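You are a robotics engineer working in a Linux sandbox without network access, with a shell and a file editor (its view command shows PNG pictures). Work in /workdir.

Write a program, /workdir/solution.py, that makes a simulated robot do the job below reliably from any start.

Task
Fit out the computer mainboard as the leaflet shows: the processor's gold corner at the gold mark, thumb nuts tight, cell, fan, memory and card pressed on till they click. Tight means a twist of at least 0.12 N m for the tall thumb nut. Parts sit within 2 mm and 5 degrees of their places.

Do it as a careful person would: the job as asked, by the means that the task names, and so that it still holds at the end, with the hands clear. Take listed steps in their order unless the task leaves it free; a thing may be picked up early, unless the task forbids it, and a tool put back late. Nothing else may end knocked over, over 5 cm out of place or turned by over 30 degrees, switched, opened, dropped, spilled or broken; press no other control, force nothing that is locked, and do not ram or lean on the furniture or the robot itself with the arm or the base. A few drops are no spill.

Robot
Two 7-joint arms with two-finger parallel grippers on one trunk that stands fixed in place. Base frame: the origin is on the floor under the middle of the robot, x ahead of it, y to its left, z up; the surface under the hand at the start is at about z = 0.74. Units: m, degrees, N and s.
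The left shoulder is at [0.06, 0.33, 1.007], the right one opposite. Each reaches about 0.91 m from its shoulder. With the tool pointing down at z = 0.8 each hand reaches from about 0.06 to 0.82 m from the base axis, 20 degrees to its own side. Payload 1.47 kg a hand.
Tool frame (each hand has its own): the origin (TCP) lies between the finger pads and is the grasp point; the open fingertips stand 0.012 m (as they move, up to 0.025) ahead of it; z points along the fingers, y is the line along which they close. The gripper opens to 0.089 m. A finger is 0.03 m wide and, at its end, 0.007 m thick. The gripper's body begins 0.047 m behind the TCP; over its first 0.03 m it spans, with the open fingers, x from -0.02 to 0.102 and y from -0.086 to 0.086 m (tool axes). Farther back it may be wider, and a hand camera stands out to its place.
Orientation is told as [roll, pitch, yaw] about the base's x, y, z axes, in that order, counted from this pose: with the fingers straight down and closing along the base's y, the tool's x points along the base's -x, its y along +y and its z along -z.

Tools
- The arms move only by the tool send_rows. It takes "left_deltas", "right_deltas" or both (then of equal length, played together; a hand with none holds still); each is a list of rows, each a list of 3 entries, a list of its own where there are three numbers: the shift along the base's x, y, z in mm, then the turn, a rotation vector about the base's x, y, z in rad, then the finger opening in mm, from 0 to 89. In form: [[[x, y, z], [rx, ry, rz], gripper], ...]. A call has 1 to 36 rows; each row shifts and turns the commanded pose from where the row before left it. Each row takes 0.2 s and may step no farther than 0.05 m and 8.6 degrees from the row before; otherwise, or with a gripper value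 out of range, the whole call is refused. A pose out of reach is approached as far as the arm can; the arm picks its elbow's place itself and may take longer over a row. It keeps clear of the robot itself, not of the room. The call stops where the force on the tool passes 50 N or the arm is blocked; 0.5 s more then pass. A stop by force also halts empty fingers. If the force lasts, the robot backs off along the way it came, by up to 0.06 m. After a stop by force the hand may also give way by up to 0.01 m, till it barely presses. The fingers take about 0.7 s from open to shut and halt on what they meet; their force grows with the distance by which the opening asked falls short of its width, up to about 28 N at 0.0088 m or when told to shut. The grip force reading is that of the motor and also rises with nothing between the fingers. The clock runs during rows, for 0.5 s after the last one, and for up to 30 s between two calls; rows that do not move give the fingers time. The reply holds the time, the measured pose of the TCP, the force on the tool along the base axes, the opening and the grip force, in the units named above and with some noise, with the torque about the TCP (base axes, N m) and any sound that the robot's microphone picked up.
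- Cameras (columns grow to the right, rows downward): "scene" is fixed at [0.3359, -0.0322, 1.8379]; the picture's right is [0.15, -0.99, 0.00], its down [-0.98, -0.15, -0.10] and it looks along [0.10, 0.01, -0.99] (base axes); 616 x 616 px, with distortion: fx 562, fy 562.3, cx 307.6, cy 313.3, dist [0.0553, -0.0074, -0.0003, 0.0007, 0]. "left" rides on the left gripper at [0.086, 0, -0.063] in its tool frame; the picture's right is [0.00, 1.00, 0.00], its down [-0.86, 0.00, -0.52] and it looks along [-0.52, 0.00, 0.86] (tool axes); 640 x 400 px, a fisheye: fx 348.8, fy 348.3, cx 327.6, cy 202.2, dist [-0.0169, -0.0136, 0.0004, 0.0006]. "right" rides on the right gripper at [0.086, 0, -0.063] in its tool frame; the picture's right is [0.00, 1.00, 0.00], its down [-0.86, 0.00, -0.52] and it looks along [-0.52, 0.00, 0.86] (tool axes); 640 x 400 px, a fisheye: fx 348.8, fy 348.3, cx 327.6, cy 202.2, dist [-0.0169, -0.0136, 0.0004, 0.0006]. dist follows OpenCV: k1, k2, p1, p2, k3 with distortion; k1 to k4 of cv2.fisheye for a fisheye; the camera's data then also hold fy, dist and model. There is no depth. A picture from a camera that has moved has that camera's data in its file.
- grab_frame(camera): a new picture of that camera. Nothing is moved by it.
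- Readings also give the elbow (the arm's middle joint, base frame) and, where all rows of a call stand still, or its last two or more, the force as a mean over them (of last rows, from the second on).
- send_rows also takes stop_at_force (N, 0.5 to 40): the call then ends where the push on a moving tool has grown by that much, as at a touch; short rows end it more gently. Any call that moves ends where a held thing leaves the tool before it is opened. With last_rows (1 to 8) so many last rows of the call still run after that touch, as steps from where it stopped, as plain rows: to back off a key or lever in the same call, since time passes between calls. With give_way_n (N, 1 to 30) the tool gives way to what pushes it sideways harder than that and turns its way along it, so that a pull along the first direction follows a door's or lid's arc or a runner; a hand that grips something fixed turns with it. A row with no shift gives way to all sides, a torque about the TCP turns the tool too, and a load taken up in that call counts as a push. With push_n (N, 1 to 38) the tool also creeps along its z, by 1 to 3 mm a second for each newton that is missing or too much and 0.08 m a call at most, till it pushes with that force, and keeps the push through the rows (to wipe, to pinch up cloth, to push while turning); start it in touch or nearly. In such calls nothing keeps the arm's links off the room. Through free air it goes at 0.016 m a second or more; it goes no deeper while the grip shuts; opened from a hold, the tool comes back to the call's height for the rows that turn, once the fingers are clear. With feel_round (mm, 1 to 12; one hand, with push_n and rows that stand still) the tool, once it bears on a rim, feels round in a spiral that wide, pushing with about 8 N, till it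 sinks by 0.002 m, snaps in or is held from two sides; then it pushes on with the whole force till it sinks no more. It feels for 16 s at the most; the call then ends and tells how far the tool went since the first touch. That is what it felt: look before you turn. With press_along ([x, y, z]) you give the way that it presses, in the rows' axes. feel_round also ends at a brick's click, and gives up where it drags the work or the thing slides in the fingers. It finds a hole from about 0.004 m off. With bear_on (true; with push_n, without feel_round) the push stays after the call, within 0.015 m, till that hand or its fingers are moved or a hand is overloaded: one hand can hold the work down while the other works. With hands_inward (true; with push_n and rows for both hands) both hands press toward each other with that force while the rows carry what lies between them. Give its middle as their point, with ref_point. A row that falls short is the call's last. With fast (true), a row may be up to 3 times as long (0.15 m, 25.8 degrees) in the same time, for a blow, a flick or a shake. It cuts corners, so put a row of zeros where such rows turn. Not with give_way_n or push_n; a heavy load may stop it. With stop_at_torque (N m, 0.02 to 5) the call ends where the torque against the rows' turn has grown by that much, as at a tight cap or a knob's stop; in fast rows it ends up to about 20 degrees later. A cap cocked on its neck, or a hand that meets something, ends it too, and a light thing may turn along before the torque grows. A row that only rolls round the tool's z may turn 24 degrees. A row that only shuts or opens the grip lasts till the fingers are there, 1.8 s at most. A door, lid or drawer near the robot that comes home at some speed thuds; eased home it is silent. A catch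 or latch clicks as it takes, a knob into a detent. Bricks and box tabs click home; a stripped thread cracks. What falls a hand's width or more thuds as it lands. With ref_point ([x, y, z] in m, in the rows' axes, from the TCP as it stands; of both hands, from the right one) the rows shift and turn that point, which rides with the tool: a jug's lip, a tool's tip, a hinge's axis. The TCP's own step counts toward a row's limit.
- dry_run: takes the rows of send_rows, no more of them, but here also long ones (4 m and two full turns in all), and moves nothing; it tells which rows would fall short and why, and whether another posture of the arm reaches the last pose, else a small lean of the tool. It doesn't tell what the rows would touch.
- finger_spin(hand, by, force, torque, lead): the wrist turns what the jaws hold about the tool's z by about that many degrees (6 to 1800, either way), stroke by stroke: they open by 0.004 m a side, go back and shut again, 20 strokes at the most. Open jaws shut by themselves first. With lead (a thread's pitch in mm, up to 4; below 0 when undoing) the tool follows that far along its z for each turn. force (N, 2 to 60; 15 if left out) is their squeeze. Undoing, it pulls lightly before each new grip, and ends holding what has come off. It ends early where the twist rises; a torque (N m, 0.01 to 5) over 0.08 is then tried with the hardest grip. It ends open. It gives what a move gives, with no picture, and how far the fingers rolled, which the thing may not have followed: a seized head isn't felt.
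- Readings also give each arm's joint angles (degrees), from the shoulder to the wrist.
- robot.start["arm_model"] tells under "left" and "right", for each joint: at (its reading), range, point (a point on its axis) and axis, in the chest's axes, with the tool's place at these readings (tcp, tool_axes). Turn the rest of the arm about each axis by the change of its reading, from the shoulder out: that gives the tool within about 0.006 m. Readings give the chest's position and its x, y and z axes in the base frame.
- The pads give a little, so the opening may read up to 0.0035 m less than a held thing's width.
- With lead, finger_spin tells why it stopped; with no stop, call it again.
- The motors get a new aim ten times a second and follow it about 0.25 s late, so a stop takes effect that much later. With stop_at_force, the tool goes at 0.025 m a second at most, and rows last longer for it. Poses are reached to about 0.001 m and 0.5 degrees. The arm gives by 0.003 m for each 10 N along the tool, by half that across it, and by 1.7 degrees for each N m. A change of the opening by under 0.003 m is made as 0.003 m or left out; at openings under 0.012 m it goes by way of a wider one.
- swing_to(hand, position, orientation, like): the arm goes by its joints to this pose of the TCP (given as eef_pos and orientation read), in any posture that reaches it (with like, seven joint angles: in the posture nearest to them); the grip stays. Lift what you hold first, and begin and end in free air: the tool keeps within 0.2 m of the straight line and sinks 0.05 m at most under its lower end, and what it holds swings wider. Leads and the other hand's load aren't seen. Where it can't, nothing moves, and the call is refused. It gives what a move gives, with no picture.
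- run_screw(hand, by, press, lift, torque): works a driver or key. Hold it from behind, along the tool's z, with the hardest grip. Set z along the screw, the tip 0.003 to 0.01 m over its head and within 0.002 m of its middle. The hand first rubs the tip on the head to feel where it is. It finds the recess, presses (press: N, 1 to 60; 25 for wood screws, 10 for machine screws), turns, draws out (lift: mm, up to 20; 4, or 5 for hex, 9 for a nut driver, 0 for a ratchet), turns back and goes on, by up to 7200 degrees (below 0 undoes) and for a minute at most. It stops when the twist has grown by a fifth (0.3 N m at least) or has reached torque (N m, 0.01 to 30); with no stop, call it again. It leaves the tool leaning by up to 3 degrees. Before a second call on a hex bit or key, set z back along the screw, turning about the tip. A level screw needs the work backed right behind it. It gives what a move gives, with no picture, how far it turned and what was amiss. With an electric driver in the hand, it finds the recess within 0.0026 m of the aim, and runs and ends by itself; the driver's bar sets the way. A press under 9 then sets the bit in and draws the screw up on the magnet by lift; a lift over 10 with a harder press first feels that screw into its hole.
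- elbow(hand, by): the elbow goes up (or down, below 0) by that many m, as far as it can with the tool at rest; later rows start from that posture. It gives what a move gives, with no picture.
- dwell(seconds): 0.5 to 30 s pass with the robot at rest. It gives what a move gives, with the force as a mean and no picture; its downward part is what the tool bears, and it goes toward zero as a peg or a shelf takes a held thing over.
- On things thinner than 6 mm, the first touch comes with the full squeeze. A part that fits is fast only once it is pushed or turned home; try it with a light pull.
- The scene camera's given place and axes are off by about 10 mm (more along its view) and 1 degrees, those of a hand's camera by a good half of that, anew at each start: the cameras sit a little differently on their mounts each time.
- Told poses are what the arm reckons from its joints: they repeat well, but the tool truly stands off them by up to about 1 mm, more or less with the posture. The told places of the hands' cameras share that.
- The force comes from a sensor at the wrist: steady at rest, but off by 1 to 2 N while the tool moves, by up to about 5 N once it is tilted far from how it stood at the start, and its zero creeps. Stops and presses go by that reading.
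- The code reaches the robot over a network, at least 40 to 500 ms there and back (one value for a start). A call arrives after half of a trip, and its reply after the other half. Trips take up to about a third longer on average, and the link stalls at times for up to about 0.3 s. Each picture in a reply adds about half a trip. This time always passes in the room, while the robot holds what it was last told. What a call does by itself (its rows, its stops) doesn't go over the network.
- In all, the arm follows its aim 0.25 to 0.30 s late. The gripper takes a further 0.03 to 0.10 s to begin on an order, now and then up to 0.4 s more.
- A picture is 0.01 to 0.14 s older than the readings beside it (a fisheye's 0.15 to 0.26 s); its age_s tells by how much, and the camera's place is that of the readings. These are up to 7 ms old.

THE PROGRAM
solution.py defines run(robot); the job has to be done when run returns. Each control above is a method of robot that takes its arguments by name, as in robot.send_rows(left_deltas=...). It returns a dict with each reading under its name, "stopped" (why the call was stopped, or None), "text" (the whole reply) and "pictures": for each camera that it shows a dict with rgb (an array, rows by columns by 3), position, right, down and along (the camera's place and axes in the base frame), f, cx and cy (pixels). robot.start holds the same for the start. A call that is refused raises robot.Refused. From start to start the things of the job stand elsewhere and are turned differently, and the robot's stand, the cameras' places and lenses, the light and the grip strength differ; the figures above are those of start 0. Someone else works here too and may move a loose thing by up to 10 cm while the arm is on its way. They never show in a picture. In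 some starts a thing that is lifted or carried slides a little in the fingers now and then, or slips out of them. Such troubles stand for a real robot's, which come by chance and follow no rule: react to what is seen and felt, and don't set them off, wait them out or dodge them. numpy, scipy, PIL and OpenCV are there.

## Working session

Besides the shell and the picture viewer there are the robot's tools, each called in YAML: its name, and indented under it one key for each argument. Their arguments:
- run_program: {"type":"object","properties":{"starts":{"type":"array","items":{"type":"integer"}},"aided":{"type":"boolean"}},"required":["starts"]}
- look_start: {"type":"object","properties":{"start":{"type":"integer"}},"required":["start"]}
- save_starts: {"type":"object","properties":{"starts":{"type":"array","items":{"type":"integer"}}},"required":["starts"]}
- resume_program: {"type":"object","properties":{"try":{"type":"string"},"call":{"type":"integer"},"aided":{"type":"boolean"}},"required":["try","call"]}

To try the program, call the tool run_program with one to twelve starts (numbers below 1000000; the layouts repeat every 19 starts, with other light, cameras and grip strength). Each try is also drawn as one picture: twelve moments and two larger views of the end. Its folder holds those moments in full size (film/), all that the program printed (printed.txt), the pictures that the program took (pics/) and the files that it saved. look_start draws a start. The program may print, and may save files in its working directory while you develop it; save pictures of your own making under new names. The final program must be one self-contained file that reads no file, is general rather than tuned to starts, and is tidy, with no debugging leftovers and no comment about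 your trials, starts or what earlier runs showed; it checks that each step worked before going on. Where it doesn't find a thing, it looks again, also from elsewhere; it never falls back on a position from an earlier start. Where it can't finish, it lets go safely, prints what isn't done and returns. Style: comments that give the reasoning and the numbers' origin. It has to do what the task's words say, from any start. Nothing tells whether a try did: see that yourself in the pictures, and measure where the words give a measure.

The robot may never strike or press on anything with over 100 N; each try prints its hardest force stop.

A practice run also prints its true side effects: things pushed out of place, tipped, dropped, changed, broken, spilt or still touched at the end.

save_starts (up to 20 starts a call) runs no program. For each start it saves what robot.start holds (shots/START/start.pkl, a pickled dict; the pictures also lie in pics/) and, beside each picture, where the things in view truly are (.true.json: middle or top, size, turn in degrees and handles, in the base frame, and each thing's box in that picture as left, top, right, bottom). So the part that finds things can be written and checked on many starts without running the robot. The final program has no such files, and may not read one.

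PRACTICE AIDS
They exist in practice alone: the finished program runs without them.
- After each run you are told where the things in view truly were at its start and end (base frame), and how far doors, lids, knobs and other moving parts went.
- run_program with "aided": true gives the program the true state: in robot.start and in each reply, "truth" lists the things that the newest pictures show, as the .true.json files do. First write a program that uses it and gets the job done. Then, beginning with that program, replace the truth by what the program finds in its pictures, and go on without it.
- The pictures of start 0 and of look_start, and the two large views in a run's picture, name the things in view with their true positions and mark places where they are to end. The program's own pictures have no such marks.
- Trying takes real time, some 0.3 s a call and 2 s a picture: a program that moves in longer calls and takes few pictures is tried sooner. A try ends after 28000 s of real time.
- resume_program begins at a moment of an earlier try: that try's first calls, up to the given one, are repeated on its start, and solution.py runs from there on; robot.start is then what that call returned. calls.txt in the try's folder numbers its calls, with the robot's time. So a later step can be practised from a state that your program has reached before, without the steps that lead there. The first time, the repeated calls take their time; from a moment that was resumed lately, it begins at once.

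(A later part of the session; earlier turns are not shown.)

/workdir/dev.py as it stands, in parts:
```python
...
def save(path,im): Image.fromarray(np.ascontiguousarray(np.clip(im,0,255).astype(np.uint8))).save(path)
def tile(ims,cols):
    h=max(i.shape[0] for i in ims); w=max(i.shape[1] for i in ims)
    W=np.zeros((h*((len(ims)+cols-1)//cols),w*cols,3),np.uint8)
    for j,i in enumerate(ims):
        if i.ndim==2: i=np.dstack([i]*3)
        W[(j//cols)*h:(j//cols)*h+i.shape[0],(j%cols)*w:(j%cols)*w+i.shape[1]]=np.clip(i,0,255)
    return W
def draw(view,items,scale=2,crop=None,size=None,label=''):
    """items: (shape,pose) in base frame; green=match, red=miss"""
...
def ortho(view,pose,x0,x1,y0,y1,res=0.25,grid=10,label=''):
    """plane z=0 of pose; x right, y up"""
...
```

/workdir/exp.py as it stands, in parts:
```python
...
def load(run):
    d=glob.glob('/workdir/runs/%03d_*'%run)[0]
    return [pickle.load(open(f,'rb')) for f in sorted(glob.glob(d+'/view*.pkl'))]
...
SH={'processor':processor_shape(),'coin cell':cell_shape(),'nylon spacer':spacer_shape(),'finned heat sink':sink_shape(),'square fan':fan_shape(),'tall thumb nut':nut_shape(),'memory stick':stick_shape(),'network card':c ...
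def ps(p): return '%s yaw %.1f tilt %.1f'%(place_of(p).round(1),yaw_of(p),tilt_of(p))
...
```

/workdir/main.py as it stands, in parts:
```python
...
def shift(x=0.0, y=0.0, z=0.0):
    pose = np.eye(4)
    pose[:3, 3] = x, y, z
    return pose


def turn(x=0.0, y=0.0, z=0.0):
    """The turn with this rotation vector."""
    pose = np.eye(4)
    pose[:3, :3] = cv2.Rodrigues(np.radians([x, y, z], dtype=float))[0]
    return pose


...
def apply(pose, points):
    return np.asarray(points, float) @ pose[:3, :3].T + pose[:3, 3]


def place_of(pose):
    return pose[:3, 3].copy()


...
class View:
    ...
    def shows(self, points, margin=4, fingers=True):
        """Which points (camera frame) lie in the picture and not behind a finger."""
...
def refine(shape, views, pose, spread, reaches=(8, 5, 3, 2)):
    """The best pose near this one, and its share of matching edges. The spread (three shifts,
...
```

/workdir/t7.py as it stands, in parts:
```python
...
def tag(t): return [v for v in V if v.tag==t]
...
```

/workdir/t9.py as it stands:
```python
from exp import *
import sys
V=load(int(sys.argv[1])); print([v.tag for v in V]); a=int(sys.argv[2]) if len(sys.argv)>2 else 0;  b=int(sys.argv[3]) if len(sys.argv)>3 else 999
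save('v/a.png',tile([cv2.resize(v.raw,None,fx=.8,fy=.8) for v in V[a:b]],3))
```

```bash
cd /workdir; ./lg 13; python t9.py 13
```

```text
#1 R 4 [ 0.   0.  67.8] g72.0  -> [624.4,1.0,900.1] [0.3,0.1,-61.4] F [0.4,0.0,-1.1] T [-0.01,0.07,-0.01] o72.0 0.1  
#2 R swing   -> [393.8,-282.1,900.2] [0.0,0.0,-138.0] F [0.3,0.0,-0.9] T [-0.03,0.04,-0.01] o72.0 0.1  
#3 R 4 [  0.2   0.1 -68.3] g72.0  -> [394.5,-282.3,832.0] [-0.1,-0.1,-138.0] F [0.4,-0.1,-0.6] T [0.01,0.07,-0.01] o72.0 0.0  
#5 R 3 [ -0.5   0.3 -30.1] g72.0  -> [393.3,-281.6,801.5] [0.0,0.1,-138.0] F [0.0,-0.1,-0.7] T [0.0,0.0,0.0] o72.0 0.0  
  fit fan [ 393.7 -282.5  740.5] yaw 132.2 tilt 0.0 share 1.00 moved [-0.3 -0.5  0.1]
#7 R 3 [  0.4  -0.9 -36.4] g72.0  -> [393.3,-282.5,765.8] [0.0,0.1,-138.0] F [0.4,0.0,-0.5] T [-0.01,0.07,0.0] o72.0 0.1  
#8 R 3 [0 0 0] g44.0  -> [393.3,-282.5,765.4] [0.0,0.1,-138.0] F [-0.1,-0.3,-0.8] T [0.05,-0.01,-0.01] o56.1 27.7  
#9 R 5 [  0.   0. 110.] g44.0  -> [393.9,-282.7,875.5] [0.0,0.1,-138.0] F [0.2,0.0,-1.0] T [-0.01,0.04,-0.01] o56.1 27.5  
#10 R swing   -> [660.2,39.7,880.2] [0.1,0.1,-178.3] F [0.5,-0.3,-1.0] T [0.03,0.08,-0.01] o56.1 28.0  
#11 R 3 [  0.1   0.1 -32.5] g44.0  -> [660.3,39.9,847.8] [0.1,0.1,-178.3] F [0.5,0.0,-0.9] T [-0.02,0.09,-0.02] o56.1 27.6  
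  fit board [629.1  21.  756.9] yaw -88.1 tilt 0.0 share 0.36 moved [-0.1  0.2  0.1]
  in hand [-0.33  0.01 -0.3   0.04 -0.2   0.03] [[78.   65.56]]
#13 R 3 [  0.1   0.1 -17.4] g44.0  -> [660.5,39.9,830.3] [0.0,0.3,-178.3] F [0.3,-0.5,-0.8] T [0.06,0.06,-0.01] o56.1 27.7  
  fan at [-17.9  32.1  48.9] yaw -180.0 tilt 0.0
#15 R 11 [-0.1  0.1 -8.9] g44.0 {'F': 5} -> [660.7,40.2,824.0] [0.0,0.3,-178.3] F [-0.8,-0.6,3.0] T [-0.05,0.09,-0.01] o56.1 27.8  
  fan at [-18.2  32.3  42.6] yaw -180.0 tilt 0.0
#16 R 3 [ 0.   0.  -1.5] g44.0  -> [660.8,40.4,824.0] [0.0,0.3,-178.3] F [-1.8,-1.4,4.5] T [-0.05,0.16,-0.01] o56.1 27.3  
   at [-18.4  32.4  42.6] yaw -180.0 tilt 0.0
#17 R 3 [ 0.   0.  -1.5] g44.0  -> [660.8,40.5,823.9] [0.0,0.3,-178.3] F [-3.5,-2.5,7.1] T [-0.06,0.16,-0.02] o56.1 28.0  
   at [-18.5  32.4  42.5] yaw -180.0 tilt 0.0
#18 R 3 [ 0.   0.  -1.5] g44.0  -> [660.9,40.6,823.9] [0.0,0.3,-178.4] F [-4.2,-3.0,8.4] T [-0.07,0.19,-0.03] o56.1 27.8  
   at [-18.6  32.5  42.5] yaw 179.9 tilt 0.0
#19 R 3 [ 0.   0.  -1.5] g44.0  -> [660.9,40.6,823.9] [0.0,0.3,-178.4] F [-5.1,-3.4,9.5] T [-0.09,0.18,-0.03] o56.1 27.8  
   at [-18.6  32.5  42.5] yaw 179.9 tilt 0.0
#20 R 3 [ 0.   0.  -1.5] g44.0  -> [660.9,40.6,823.8] [0.0,0.3,-178.4] F [-6.4,-4.3,12.1] T [-0.11,0.25,-0.04] o56.1 27.8  
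   at [-18.6  32.5  42.4] yaw 179.9 tilt 0.0
#21 R 3 [ 0.   0.  -1.5] g44.0  -> [660.9,40.7,823.8] [0.0,0.4,-178.4] F [-7.3,-4.6,13.5] T [-0.16,0.24,-0.05] o56.1 27.7  
   at [-18.7  32.5  42.4] yaw 179.9 tilt 0.1
#22 R 3 [ 0.   0.  -1.5] g44.0  -> [660.9,40.7,823.7] [-0.1,0.4,-178.4] F [-8.8,-5.9,16.2] T [-0.15,0.29,-0.06] o56.1 27.7  
   at [-18.7  32.5  42.3] yaw 179.9 tilt 0.2
#23 R 3 [ 0.   0.  -1.5] g44.0  -> [660.9,40.7,823.7] [-0.2,0.5,-178.4] F [-9.6,-5.1,17.6] T [-0.17,0.27,-0.09] o56.1 27.6  
   at [-18.8  32.6  42.3] yaw 179.9 tilt 0.3
#24 R 3 [ 0.   0.  -1.5] g44.0  -> [660.3,40.1,822.5] [-0.1,0.4,-178.4] F [-9.8,-6.4,19.0] T [-0.21,0.38,-0.05] o56.1 27.8 ['heard: snap'] 
   at [-18.1  31.9  41.1] yaw 179.9 tilt 0.2
#25 R 3 [0 0 0] g68.0  -> [660.2,40.1,822.5] [-0.1,0.3,-178.4] F [0.5,0.0,-0.7] T [-0.02,0.08,-0.01] o68.1 0.0  
#26 R 4 [ 0.  0. 50.] g68.0  -> [660.6,40.2,857.7] [-0.1,0.4,-178.4] F [0.4,0.0,-0.8] T [-0.02,0.07,-0.01] o68.1 0.0  
  fit board [629.3  20.8 756.9] yaw -88.1 tilt 0.0 share 0.42 moved [ 0.2 -0.1  0.1]
  fan is [-18.   31.9  41.5] yaw 179.7 tilt 0.0 0.7955590667701065
  truth {'name': 'square fan','centre': [0.661,0.04,0.806],'yaw': 92.0,'tilt': 0,'foot_top_z': [0.798,0.813]}
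#28 R 4 [ 0.   0.  42.3] g22.0  -> [660.1,40.2,899.7] [0.0,0.3,-178.4] F [0.4,0.0,-0.7] T [-0.01,0.07,-0.01] o22.5 0.2  
#29 R swing   -> [678.7,-187.4,900.0] [-0.1,0.3,-173.2] F [0.5,0.1,-0.7] T [-0.02,0.08,-0.01] o22.5 0.0  
#30 R 4 [  0.3  -1.6 -71. ] g22.0  -> [679.2,-190.7,828.9] [-0.1,-0.3,-172.7] F [-0.2,-0.2,-1.0] T [0.02,0.0,0.0] o22.5 0.1  
  fit stick [ 678.1 -188.7  744.3] yaw -83.0 tilt 1.6 share 0.77 moved [-0.9  0.3 -0. ]
  truth {'name': 'memory stick','centre': [0.679,-0.189,0.761],'yaw': -83.0,'tilt': 3,'foot_top_z': [0.744,0.778]}
  truth {'name': 'memory stick','centre': [0.684,-0.231,0.761],'yaw': -83.0,'tilt': 3,'foot_top_z': [0.744,0.778]}
#32 R 4 [ -0.4   0.8 -34.9] 1deg g22.0  -> [679.3,-189.7,794.2] [-1.1,-0.7,-173.2] F [0.5,0.0,-0.7] T [0.0,0.09,-0.01] o22.5 0.0  
#33 R 3 [0 0 0] g0.0  -> [679.2,-189.6,794.3] [-1.1,-0.6,-173.2] F [0.6,0.0,-0.4] T [0.04,0.11,0.01] o6.9 27.5  
#34 R 7 [ 0.  0. 25.] g0.0  -> [678.8,-190.0,819.1] [-1.1,-0.7,-173.2] F [0.5,0.1,-1.1] T [-0.03,0.09,-0.01] o6.9 28.3  
  in hand [-0.1   0.01 -0.02  0.27 -0.2  -0.14] [[72.   60.61]]
#36 R 4 [ 0.  0. 70.] g0.0  -> [678.8,-189.9,888.9] [-1.1,-0.6,-173.2] F [0.4,-0.2,-0.8] T [0.02,0.07,0.0] o6.9 27.5  
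#37 R swing   -> [654.1,-31.1,879.6] [0.4,0.3,-178.4] F [0.6,-0.3,-1.4] T [0.03,0.1,-0.01] o6.9 27.6  
#38 R 4 [ -0.2  -0.8 -46.7] g0.0  -> [654.0,-32.4,832.9] [1.0,0.3,-178.5] F [0.5,0.0,-1.1] T [-0.01,0.09,-0.01] o6.9 27.8  
  fit board [629.4  21.  756.9] yaw -88.1 tilt 0.0 share 0.26 moved [ 0.1  0.2 -0. ]
  in hand [-0.07  0.01 -0.02  0.24 -0.07 -0.08] [[72.   60.56]]
#40 R 3 [  0.1   1.  -13. ] g0.0  -> [653.8,-31.6,820.5] [0.4,0.3,-178.5] F [0.2,0.2,-1.1] T [-0.04,0.04,-0.01] o6.9 27.7  
  stick at [53.8 22.3 13.6] yaw 0.1 tilt 0.4
#42 R 16 [  0.3   0.2 -13.6] g0.0 {'F': 5} -> [653.9,-31.0,815.6] [1.0,0.4,-178.4] F [0.8,-0.1,-1.0] T [0.01,0.12,0.0] o6.9 28.0 ['stopped in row 6 (right hand): FORCE'] 
  stick at [53.7 22.5  8.7] yaw 0.2 tilt 0.2
#43 R 3 [ 0.   0.  -1.5] g0.0  -> [652.3,-31.2,814.4] [0.9,0.1,-178.4] F [-3.0,-0.1,0.0] T [-0.09,0.15,-0.03] o6.9 27.7  
   at [53.8 20.6  7.5] yaw 0.2 tilt 0.3
#44 R 3 [ 0.   0.  -1.5] g0.0  -> [652.4,-31.2,814.2] [1.0,0.2,-178.3] F [-5.4,-1.0,3.0] T [-0.14,0.17,0.0] o6.9 27.9  
   at [53.9 20.8  7.3] yaw 0.3 tilt 0.2
#45 R 3 [ 0.   0.  -1.5] g0.0  -> [652.2,-31.2,813.9] [1.0,0.4,-178.3] F [-5.0,-1.5,3.5] T [-0.07,0.07,0.01] o6.9 27.7  
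   at [53.9 20.8  7. ] yaw 0.3 tilt 0.2
#46 R 3 [ 0.   0.  -1.5] g0.0  -> [652.4,-31.2,813.9] [1.0,0.4,-178.3] F [-7.5,-2.5,5.7] T [-0.1,0.1,0.01] o6.9 27.7  
   at [53.9 21.   7. ] yaw 0.3 tilt 0.2
#47 R 3 [ 0.   0.  -1.5] g0.0  -> [651.9,-30.6,813.0] [1.1,0.4,-178.3] F [-9.6,-3.1,8.5] T [-0.13,0.12,0.02] o6.9 27.6  
   at [53.3 20.5  6.1] yaw 0.3 tilt 0.3
#48 R 3 [ 0.   0.  -1.5] g0.0  -> [651.9,-30.5,812.9] [1.1,0.5,-178.3] F [-9.8,-3.5,8.9] T [-0.17,0.1,0.03] o6.9 27.8  
   at [53.2 20.6  6. ] yaw 0.3 tilt 0.3
#49 R 3 [ 0.   0.  -1.5] g0.0  -> [651.9,-30.4,812.7] [1.0,0.5,-178.2] F [-11.3,-3.1,11.9] T [-0.21,0.14,0.02] o6.9 27.6  
   at [53.  20.6  5.8] yaw 0.4 tilt 0.2
#50 R 3 [ 0.   0.  -1.5] g0.0  -> [651.9,-30.4,812.7] [1.0,0.5,-178.2] F [-11.8,-3.5,13.2] T [-0.21,0.18,0.04] o6.9 27.6  
   at [53.  20.6  5.8] yaw 0.4 tilt 0.2
#51 R 3 [ 0.   0.  -1.5] g0.0  -> [652.0,-30.3,812.6] [1.0,0.4,-178.2] F [-12.3,-3.8,14.8] T [-0.23,0.26,0.04] o6.9 27.4  
   at [53.  20.6  5.7] yaw 0.4 tilt 0.2
#52 R 3 [ 0.   0.  -1.5] g0.0  -> [652.1,-30.1,812.5] [1.0,0.3,-178.2] F [-13.3,-4.3,17.5] T [-0.25,0.36,0.05] o6.9 27.9  
   at [52.8 20.6  5.6] yaw 0.4 tilt 0.2
#53 R 3 [0 0 0] g13.0  -> [651.9,-30.1,813.4] [1.1,0.3,-178.2] F [0.5,0.1,-0.5] T [-0.02,0.09,-0.02] o12.9 0.0  
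#54 R 4 [ 0.  0. 50.] g13.0  -> [654.2,-31.8,850.5] [1.1,0.3,-178.7] F [0.6,-0.1,-0.9] T [0.0,0.09,-0.01] o12.9 0.1  
  fit board [629.5  21.  756.8] yaw -88.0 tilt 0.0 share 0.31 moved [ 0.2 -0.1 -0. ]
  stick is [53.9 23.2  0.9] yaw -1.6 tilt 0.4 0.21706257286381184
  truth {'name': 'memory stick','centre': [0.654,-0.022,0.768],'yaw': -89.0,'tilt': 71,'foot_top_z': [0.759,0.777]}
  truth {'name': 'memory stick','centre': [0.684,-0.231,0.761],'yaw': -83.0,'tilt': 3,'foot_top_z': [0.744,0.778]}
#56 R 4 [ 0.   0.  49.5] g22.0  -> [653.7,-31.7,900.2] [0.6,0.2,-178.7] F [0.4,0.2,-0.4] T [-0.05,0.07,-0.01] o21.9 0.0  
#57 R swing   -> [684.1,-231.2,899.9] [-0.1,0.2,-172.9] F [0.4,-0.2,-0.8] T [0.02,0.06,-0.01] o21.9 0.1  
#58 R 4 [ -0.1   0.2 -70.9] g22.0  -> [683.7,-230.9,828.9] [0.0,-0.1,-172.9] F [0.7,0.2,-0.9] T [-0.04,0.11,-0.01] o21.9 0.1  
  fit stick [ 683.4 -230.7  743.9] yaw -83.0 tilt 1.4 share 0.67 moved [-0.6  0.3 -0.4]
  truth {'name': 'memory stick','centre': [0.654,-0.022,0.768],'yaw': -89.0,'tilt': 71,'foot_top_z': [0.759,0.777]}
  truth {'name': 'memory stick','centre': [0.684,-0.231,0.761],'yaw': -83.0,'tilt': 3,'foot_top_z': [0.744,0.778]}
#60 R 4 [  0.4  -0.7 -35.3] 1deg g22.0  -> [683.8,-231.6,794.0] [-1.0,-1.0,-173.4] F [0.6,-0.2,-0.6] T [0.01,0.1,-0.01] o21.9 0.0  
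#61 R 3 [0 0 0] g0.0  -> [683.8,-231.4,794.3] [-1.0,-1.0,-173.4] F [0.7,0.2,-0.8] T [0.05,0.1,0.0] o6.9 27.5  
#62 R 7 [ 0.  0. 25.] g0.0  -> [684.1,-231.9,818.9] [-1.0,-1.0,-173.4] F [0.4,-0.1,-1.2] T [0.0,0.07,-0.02] o6.9 27.8  
  in hand [-0.46  0.05 -0.02  0.36 -0.01  0.11] [[72.   61.54]]
#64 R 4 [ 0.  0. 70.] g0.0  -> [684.2,-231.8,889.0] [-1.0,-1.0,-173.4] F [0.4,-0.3,-1.3] T [0.02,0.07,-0.01] o6.9 27.7  
#65 R swing   -> [655.4,-50.4,880.2] [0.5,-0.3,-178.1] F [0.3,-0.4,-1.3] T [0.04,0.06,-0.02] o6.9 28.3  
#66 R 4 [ -0.6  -0.3 -47. ] g0.0  -> [654.1,-51.0,832.5] [0.4,-0.2,-178.6] F [0.5,0.0,-1.1] T [-0.01,0.08,-0.01] o6.9 27.7  
  fit board [629.5  21.2 756.8] yaw -88.1 tilt 0.0 share 0.27 moved [ 0.   0.2 -0. ]
  in hand [ 0.04 -0.01  0.06 -0.05 -0.76  0.07] [[72.   63.66]]
#68 R 3 [ -0.1   0.4 -12.3] 1deg g0.0  -> [654.0,-51.1,820.8] [0.4,0.3,-178.1] F [0.2,-0.1,-1.0] T [-0.01,0.05,-0.02] o6.9 27.5  
  stick at [73.4 22.4 13.6] yaw 0.2 tilt 0.2
#70 R 16 [  0.    0.5 -13.6] g0.0 {'F': 5} -> [654.4,-51.4,816.7] [0.4,0.3,-178.2] F [0.6,-0.2,-1.1] T [0.02,0.1,-0.02] o6.9 27.8 ['stopped in row 6 (right hand): FORCE'] 
  stick at [73.7 22.8  9.5] yaw 0.1 tilt 0.2
#71 R 3 [ 0.   0.  -1.5] g0.0  -> [654.3,-51.0,816.0] [0.4,0.3,-178.1] F [0.8,-0.2,-1.1] T [0.01,0.13,-0.02] o6.9 28.3  
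   at [73.3 22.7  8.8] yaw 0.2 tilt 0.2
#72 R 3 [ 0.   0.  -1.5] g0.0  -> [653.3,-50.6,814.0] [0.4,0.1,-178.1] F [-2.1,-0.1,-0.6] T [-0.06,0.14,-0.04] o6.9 27.5  
   at [72.9 21.5  6.8] yaw 0.2 tilt 0.4
#73 R 3 [ 0.   0.  -1.5] g0.0  -> [653.3,-50.5,814.0] [0.5,0.1,-178.1] F [-2.9,-0.9,1.4] T [-0.1,0.2,-0.04] o6.9 27.7  
   at [72.9 21.5  6.8] yaw 0.2 tilt 0.4
#74 R 3 [ 0.   0.  -1.5] g0.0  -> [653.3,-50.4,813.9] [0.5,0.2,-178.2] F [-4.9,-1.6,4.4] T [-0.14,0.17,-0.05] o6.9 27.8  
   at [72.8 21.6  6.7] yaw 0.1 tilt 0.3
#75 R 3 [ 0.   0.  -1.5] g0.0  -> [653.3,-50.3,813.8] [0.5,0.3,-178.1] F [-5.6,-2.0,5.9] T [-0.17,0.19,-0.06] o6.9 27.3  
   at [72.7 21.7  6.6] yaw 0.2 tilt 0.2
#76 R 3 [ 0.   0.  -1.5] g0.0  -> [653.2,-50.3,813.6] [0.4,0.3,-178.1] F [-6.3,-1.6,6.8] T [-0.13,0.19,-0.07] o6.9 27.6  
   at [72.6 21.6  6.4] yaw 0.2 tilt 0.2
#77 R 3 [ 0.   0.  -1.5] g0.0  -> [652.9,-50.1,813.2] [0.4,0.5,-178.1] F [-8.2,-2.3,9.4] T [-0.16,0.14,-0.05] o6.9 28.0  
   at [72.4 21.5  6. ] yaw 0.2 tilt 0.0
#78 R 3 [ 0.   0.  -1.5] g0.0  -> [652.9,-49.8,812.8] [0.5,0.5,-178.1] F [-9.3,-2.6,11.1] T [-0.18,0.13,-0.04] o6.9 27.5  
   at [72.2 21.5  5.6] yaw 0.2 tilt 0.1
#79 R 3 [ 0.   0.  -1.5] g0.0  -> [652.9,-49.6,812.7] [0.5,0.5,-178.0] F [-10.0,-3.3,12.9] T [-0.17,0.16,-0.02] o6.9 27.4  
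   at [72.  21.5  5.5] yaw 0.3 tilt 0.1
#80 R 3 [ 0.   0.  -1.5] g0.0  -> [653.3,-49.2,812.4] [0.5,0.4,-178.0] F [-10.0,-3.4,14.2] T [-0.2,0.24,-0.02] o6.9 27.9  
   at [71.6 21.9  5.2] yaw 0.3 tilt 0.1
#81 R 3 [0 0 0] g13.0  -> [653.2,-49.3,812.6] [0.4,0.4,-178.1] F [0.4,0.0,-0.9] T [-0.03,0.07,-0.01] o12.9 0.0  
#82 R 4 [ 0.  0. 50.] g13.0  -> [654.2,-50.5,851.9] [0.4,0.4,-178.1] F [0.7,0.1,-0.8] T [-0.04,0.11,-0.02] o12.9 0.1  
  fit board [629.9  21.1 756.8] yaw -87.9 tilt 0.0 share 0.28 moved [ 0.4 -0.   0. ]
  stick is [71.9 22.6  1. ] yaw -0.3 tilt 0.8 0.6176908662384448
  truth {'name': 'memory stick','centre': [0.654,-0.021,0.766],'yaw': -95.0,'tilt': 83,'foot_top_z': [0.76,0.773]}
  truth {'name': 'memory stick','centre': [0.654,-0.05,0.778],'yaw': -88.0,'tilt': 4,'foot_top_z': [0.757,0.799]}
#84 R 4 [ 0.   0.  48.1] g34.0  -> [653.8,-50.5,900.0] [0.4,0.4,-178.1] F [0.6,-0.1,-0.9] T [-0.01,0.09,-0.02] o33.9 0.0  
#85 R swing   -> [620.9,-312.6,899.9] [-0.1,0.0,-179.8] F [0.7,0.1,-1.1] T [-0.04,0.12,-0.01] o33.9 0.1  
#86 R 4 [ -0.9  -1.4 -49.9] g34.0  -> [619.8,-315.1,850.6] [-0.1,0.0,179.6] F [0.4,-0.2,-0.8] T [0.0,0.07,-0.01] o33.9 0.1  
  truth {'name': 'network card','centre': [0.636,-0.315,0.752],'yaw': -105.0,'tilt': 90,'foot_top_z': [0.743,0.761]}
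['', 'fan', 'board', 'over', 'board', 'stick', 'held', 'board', 'over', 'board', 'stick', 'held', 'board', 'over', 'board', 'card']
```

View /workdir/v/a.png

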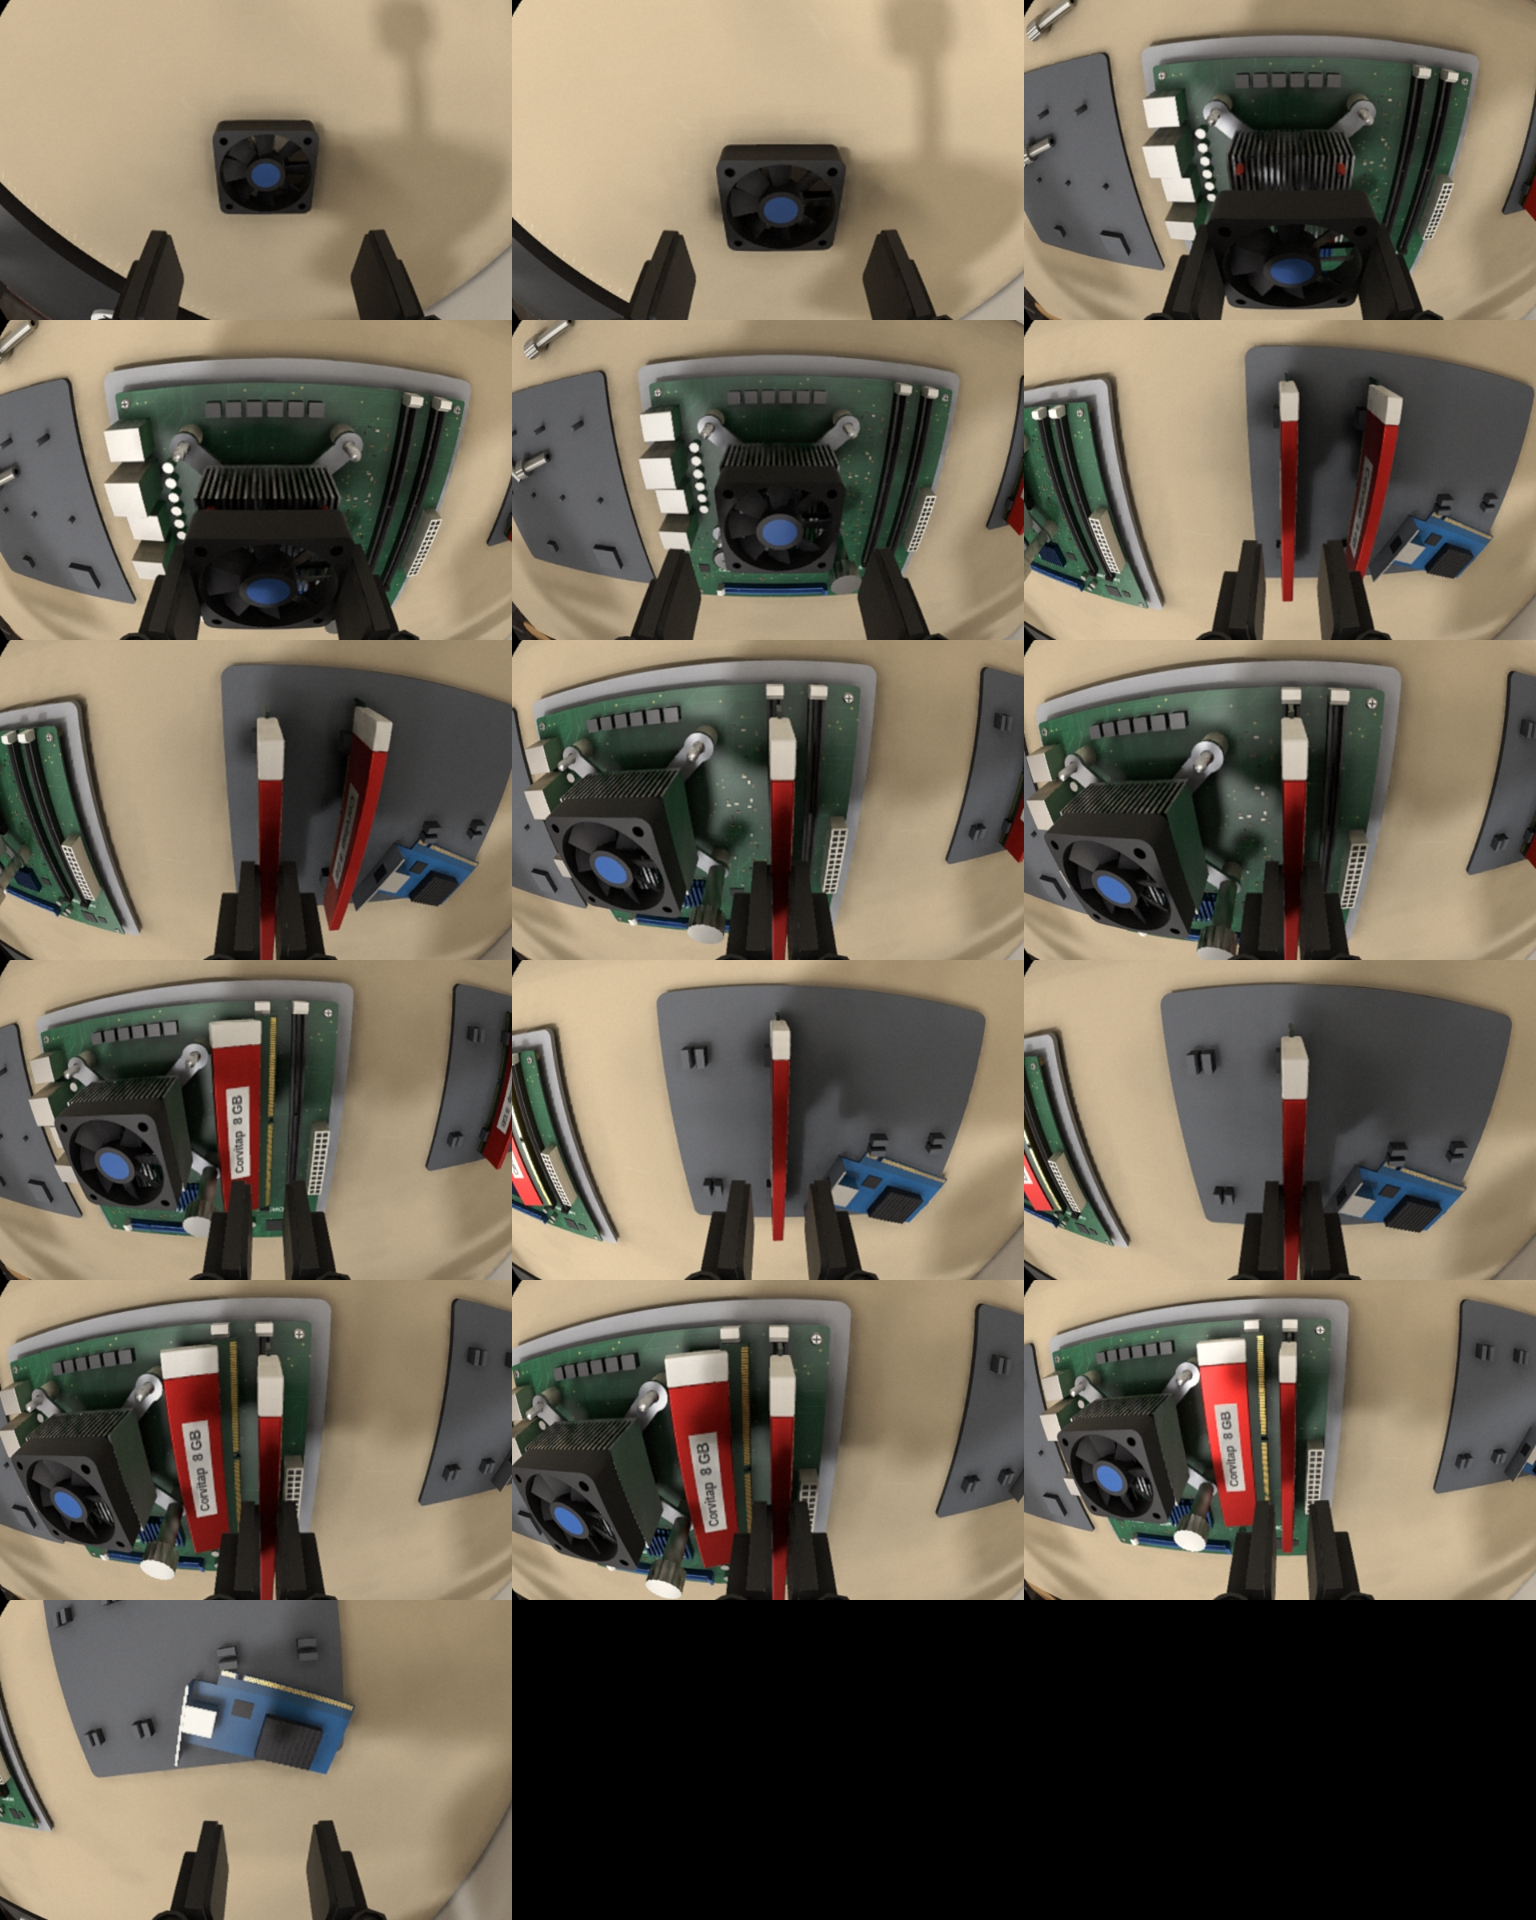

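```bash
cd /workdir; cat t7.py; cat > t10.py <<'EOF'
from exp import *
import pickle
V=load(13); B=shift(629.4,21,756.8)@turn(z=-88.1)
ims=[]
for i in (2,3,4):
    v=V[i]; b,s=refine(BOARD,[v],B,[2,2,.3,0,0,1]); 
    ims.append(ortho(v,b@shift(z=9.6),44,84,70,100,0.08,5,'far z9.6 %d'%i))
for i in (11,12,14):
    v=V[i]; b,s=refine(BOARD,[v],B,[2,2,.3,0,0,1]); 
    ims.append(ortho(v,b@shift(z=9.6),44,84,70,100,0.08,5,'far z9.6 %d'%i))
save('v/a.png',tile(ims,3))
EOF
python t10.py
```

```text
from exp import *
V=load(6); cal=pickle.load(open('cal6.pkl','rb')); cams={}
for n in cal: cams[n]=Camera(); cams[n].mount=cal[n][0]
for v in V: v.camera=cams[v.hand]
def tag(t): return [v for v in V if v.tag==t]
if __name__=='__main__':
    st=shift(684,-231,744.4)@turn(z=-83)
    side=st@turn(z=90)@turn(x=90)
    ims=[ortho(v,side@shift(z=s),-75,75,-8,42,0.17,5) for v,s in zip(tag('stick'),(3.5,3.5,-3.5,-3.5))]
    ims+=[ortho(v,st@shift(z=34)@turn(z=90),-75,75,-15,15,0.17,5) for v in tag('stick')]
    save('v/a.png',tile(ims,2))
    ims=[ortho(v,shift(560,205,755.4)@turn(z=-90),-25,25,-25,25,0.125,5) for v in tag('cpu')]+[ortho(v,shift(560,290,754.6),-25,25,-25,25,0.125,5) for v in tag('cell')]+[ortho(v,shift(423,43,752.4),-25,25,-25,25,0.125,5) for v in tag('spacer')]
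    save('v/b.png',tile(ims,3))
```

View /workdir/v/a.png

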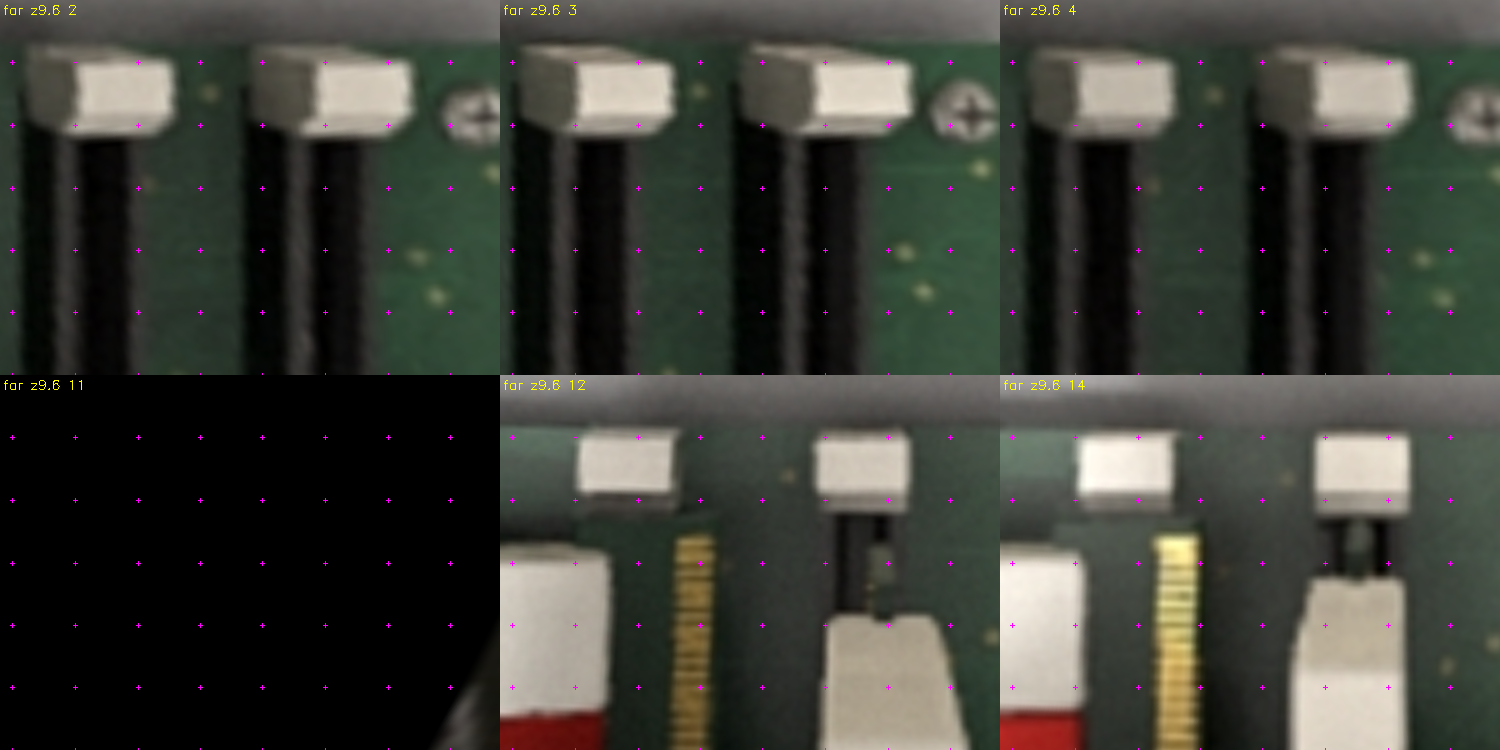

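```bash
cd /workdir; cat > t10.py <<'EOF'
from t7 import *
print([v.tag for v in V])
B=shift(629.4,21,756.8)@turn(z=-88.1)
ims=[]
V2=load(8)+load(9)+load(10)[:1]
for i,v in enumerate(V+V2):
    p=apply(inv(v.pose)@B,[[63,-45,9]])
    if not v.shows(p)[0] or norm(p)>190: continue
    b,s=refine(BOARD,[v],B,[4,4,.3,0,0,2]); print(i,v.tag,norm(p).round(),round(s,2),place_of(inv(b)@v.pose).round())
    if s>.4: ims.append(ortho(v,b@shift(z=9.6),44,84,-58,-30,0.1,5,'near z9.6 %d'%i))
save('v/a.png',tile(ims[:16],4))
st=shift(684,-231,744.4)@turn(z=-83)
side=st@turn(z=90)@turn(x=90)
ims=[ortho(v,side@shift(z=s),-75,75,-8,42,0.17,5) for v,s in zip(tag('stick'),(.6,.6,-.6,-.6))]
save('v/b.png',tile(ims,2))
EOF
python t10.py
```

```text
['board', 'board', 'board', 'board', 'board', 'board', 'board', 'board', 'board', 'board', 'leaf', 'leaf', 'leaf', 'cpu', 'cpu', 'cpu', 'cell', 'cell', 'cell', 'nut', 'nut', 'nut', 'spacer', 'spacer', 'spacer', 'board', 'board', 'board', 'board', 'board', 'board', 'board', 'board', 'board', 'board', 'leaf', 'leaf', 'sink', 'sink', 'sink', 'sink', 'stick', 'stick', 'stick', 'stick', 'card', 'card', 'card', 'card', 'fan', 'fan', 'fan']
0 board 151.0 0.92 [ 24. -76. 152.]
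1 board 156.0 0.83 [ 77.  18. 152.]
6 board 166.0 0.86 [101.  35. 150.]
7 board 149.0 0.83 [ 79.  -3. 151.]
9 board 126.0 0.88 [ 48.  11. 121.]
25 board 144.0 0.16 [ 82. -12. 148.]
28 board 170.0 0.17 [-28. -82. 147.]
30 board 160.0 0.2 [-11. -17. 147.]
32 board 185.0 0.24 [ 39.  79. 148.]
34 board 168.0 0.39 [-52.  21. 114.]
40 sink 188.0 0.26 [ 147. -171.  121.]
52 board 172.0 0.86 [-53.  37. 107.]
65 board 167.0 0.72 [ 23.  74. 120.]
66 board 179.0 0.72 [ 23.  74. 137.]
71 board 168.0 0.66 [ 22.  75. 120.]
```

View /workdir/v/a.png

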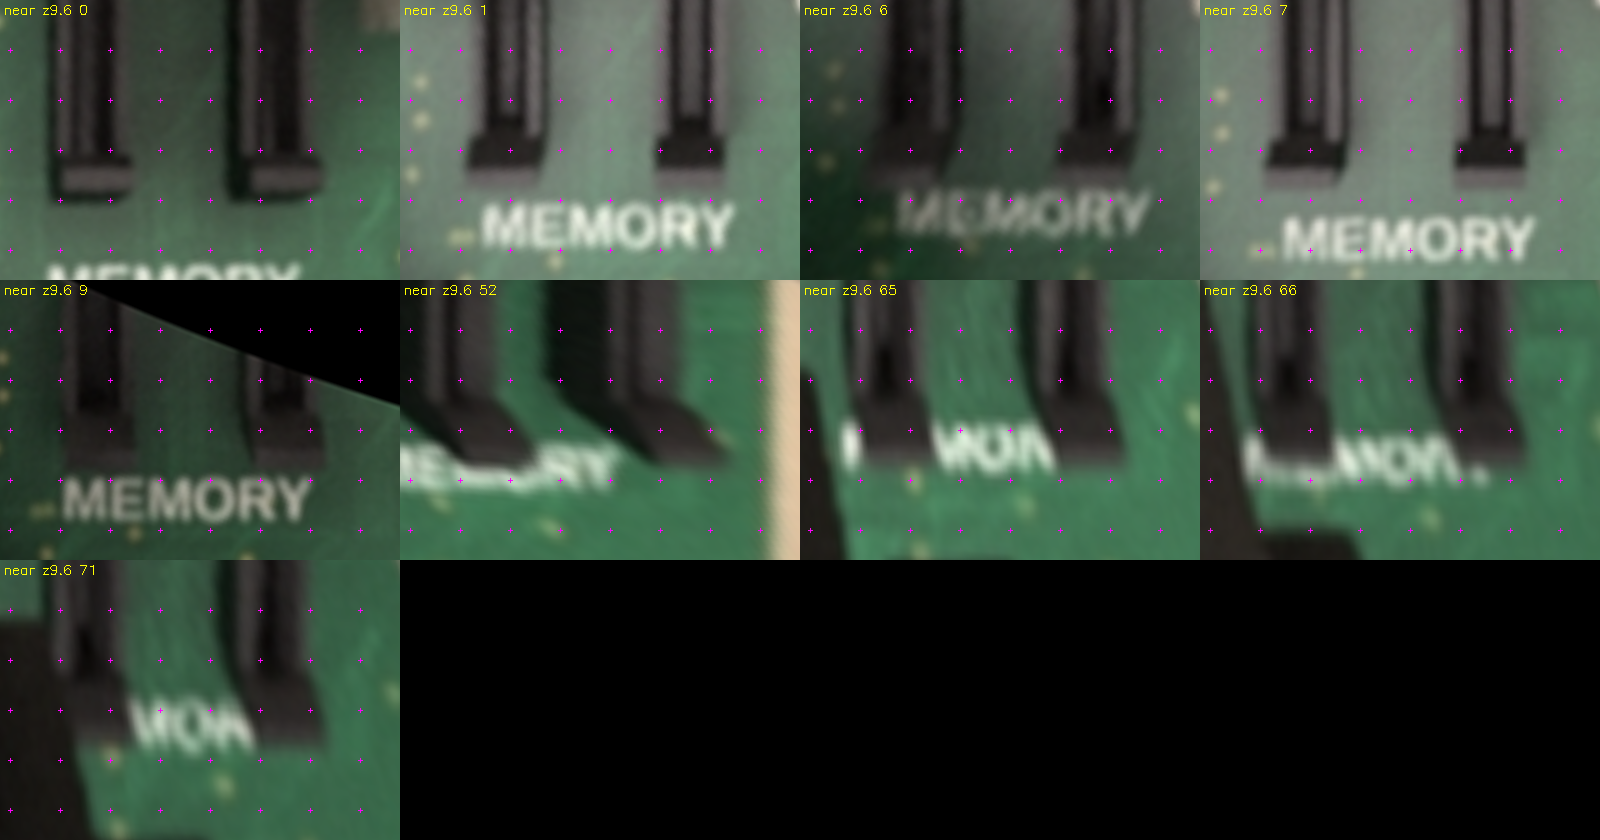

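View /workdir/v/b.png

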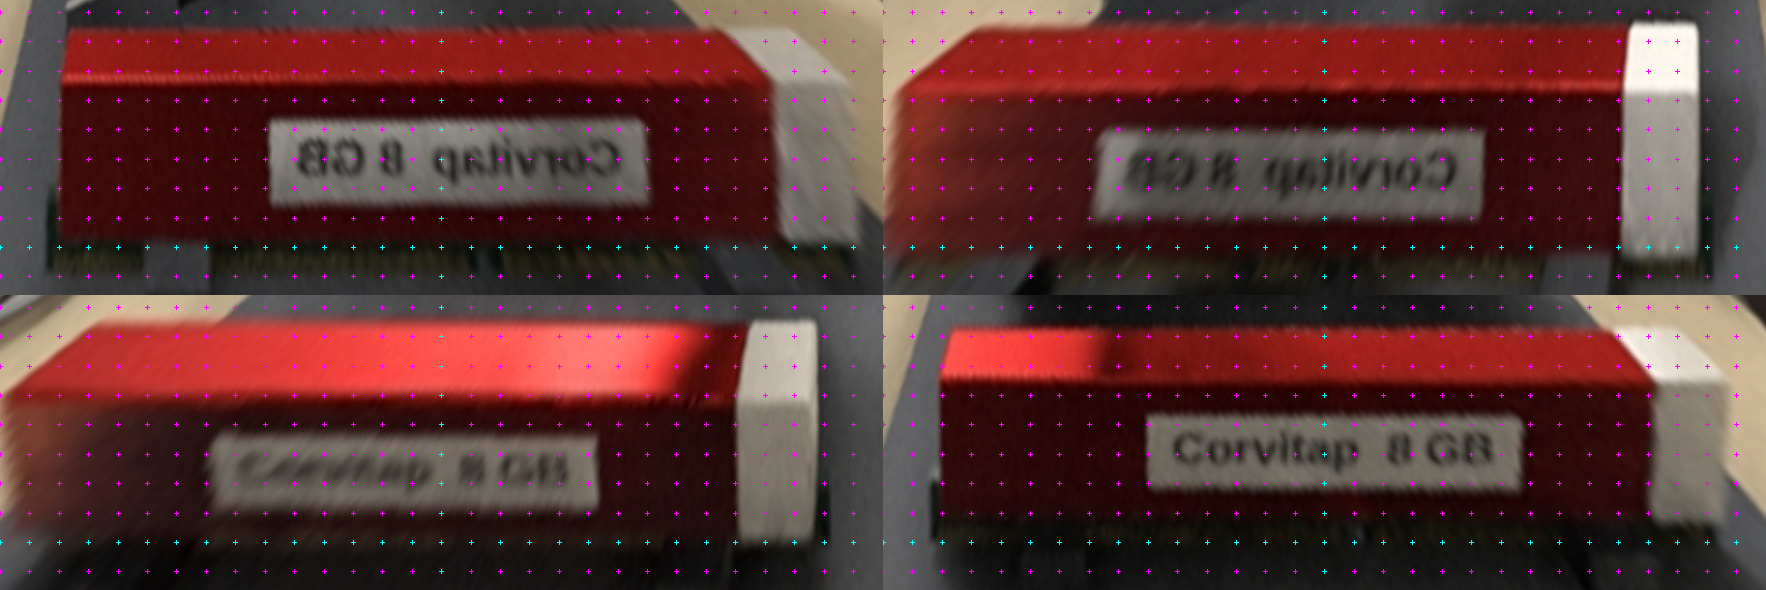

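```bash
cd /workdir; cat > t10.py <<'EOF'
from exp import *
V=load(13); B=shift(629.4,21,756.8)@turn(z=-88.1); S=SH['memory stick']
ims=[]
for i,x,z in ((7,54,26),(8,54,13.6),(12,73,26),(13,73,13.6),(14,73,5)):
    v=V[i]; b,s=refine(BOARD,[v],B,[2,2,.3,0,0,1]); print(i,ps(b),s)
    p,s=refine(S,[v],b@shift(x,22.5,z),[2,2,2,3,3,2]); q=inv(b)@p; print('  ',ps(q),q[:3,2],s, 'tool',ps(inv(b)@v.tool))
    ims.append(draw(v,[(S,p),(BOARD,b)],scale=2.4)[:,500:1100])
save('v/a.png',tile(ims[1:2]+ims[3:],3))
EOF
python t10.py
```

```text
7 [629.4  21.  756.8] yaw -88.1 tilt 0.0 0.25911098150927414
   [54.9 22.4 25.7] yaw 0.1 tilt 0.5 [ 0.01 -0.    1.  ] 0.822386350857574 tool [54.2 22.9 76.1] yaw 89.6 tilt 178.9
8 [629.1  20.9 756.9] yaw -88.1 tilt 0.0 0.2822482394645297
   [53.7 22.5 13.4] yaw 0.1 tilt 0.7 [0.01 0.   1.  ] 0.87427809284129 tool [53.3 22.9 63.6] yaw 89.6 tilt 179.4
12 [629.5  21.2 756.8] yaw -88.1 tilt 0.0 0.2688139834683433
   [73.3 22.1 25.4] yaw -0.5 tilt 0.7 [-0.    0.01  1.  ] 0.8866994572183059 tool [72.9 22.1 75.7] yaw 89.4 tilt 179.4
13 [629.5  20.8 756.8] yaw -88.0 tilt 0.0 0.2548698010670957
   [73.1 22.3 13.2] yaw -0.1 tilt 0.0 [0. 0. 1.] 0.8899776812370526 tool [72.7 21.9 64. ] yaw 89.8 tilt 179.4
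14 [629.9  21.1 756.8] yaw -87.9 tilt 0.0 0.2839269275530624
   [72.6 21.3  4.6] yaw -0.2 tilt 3.0 [-0.04 -0.04  1.  ] 0.9383790432248417 tool [72.5 21.7 95.1] yaw 89.8 tilt 179.4
```

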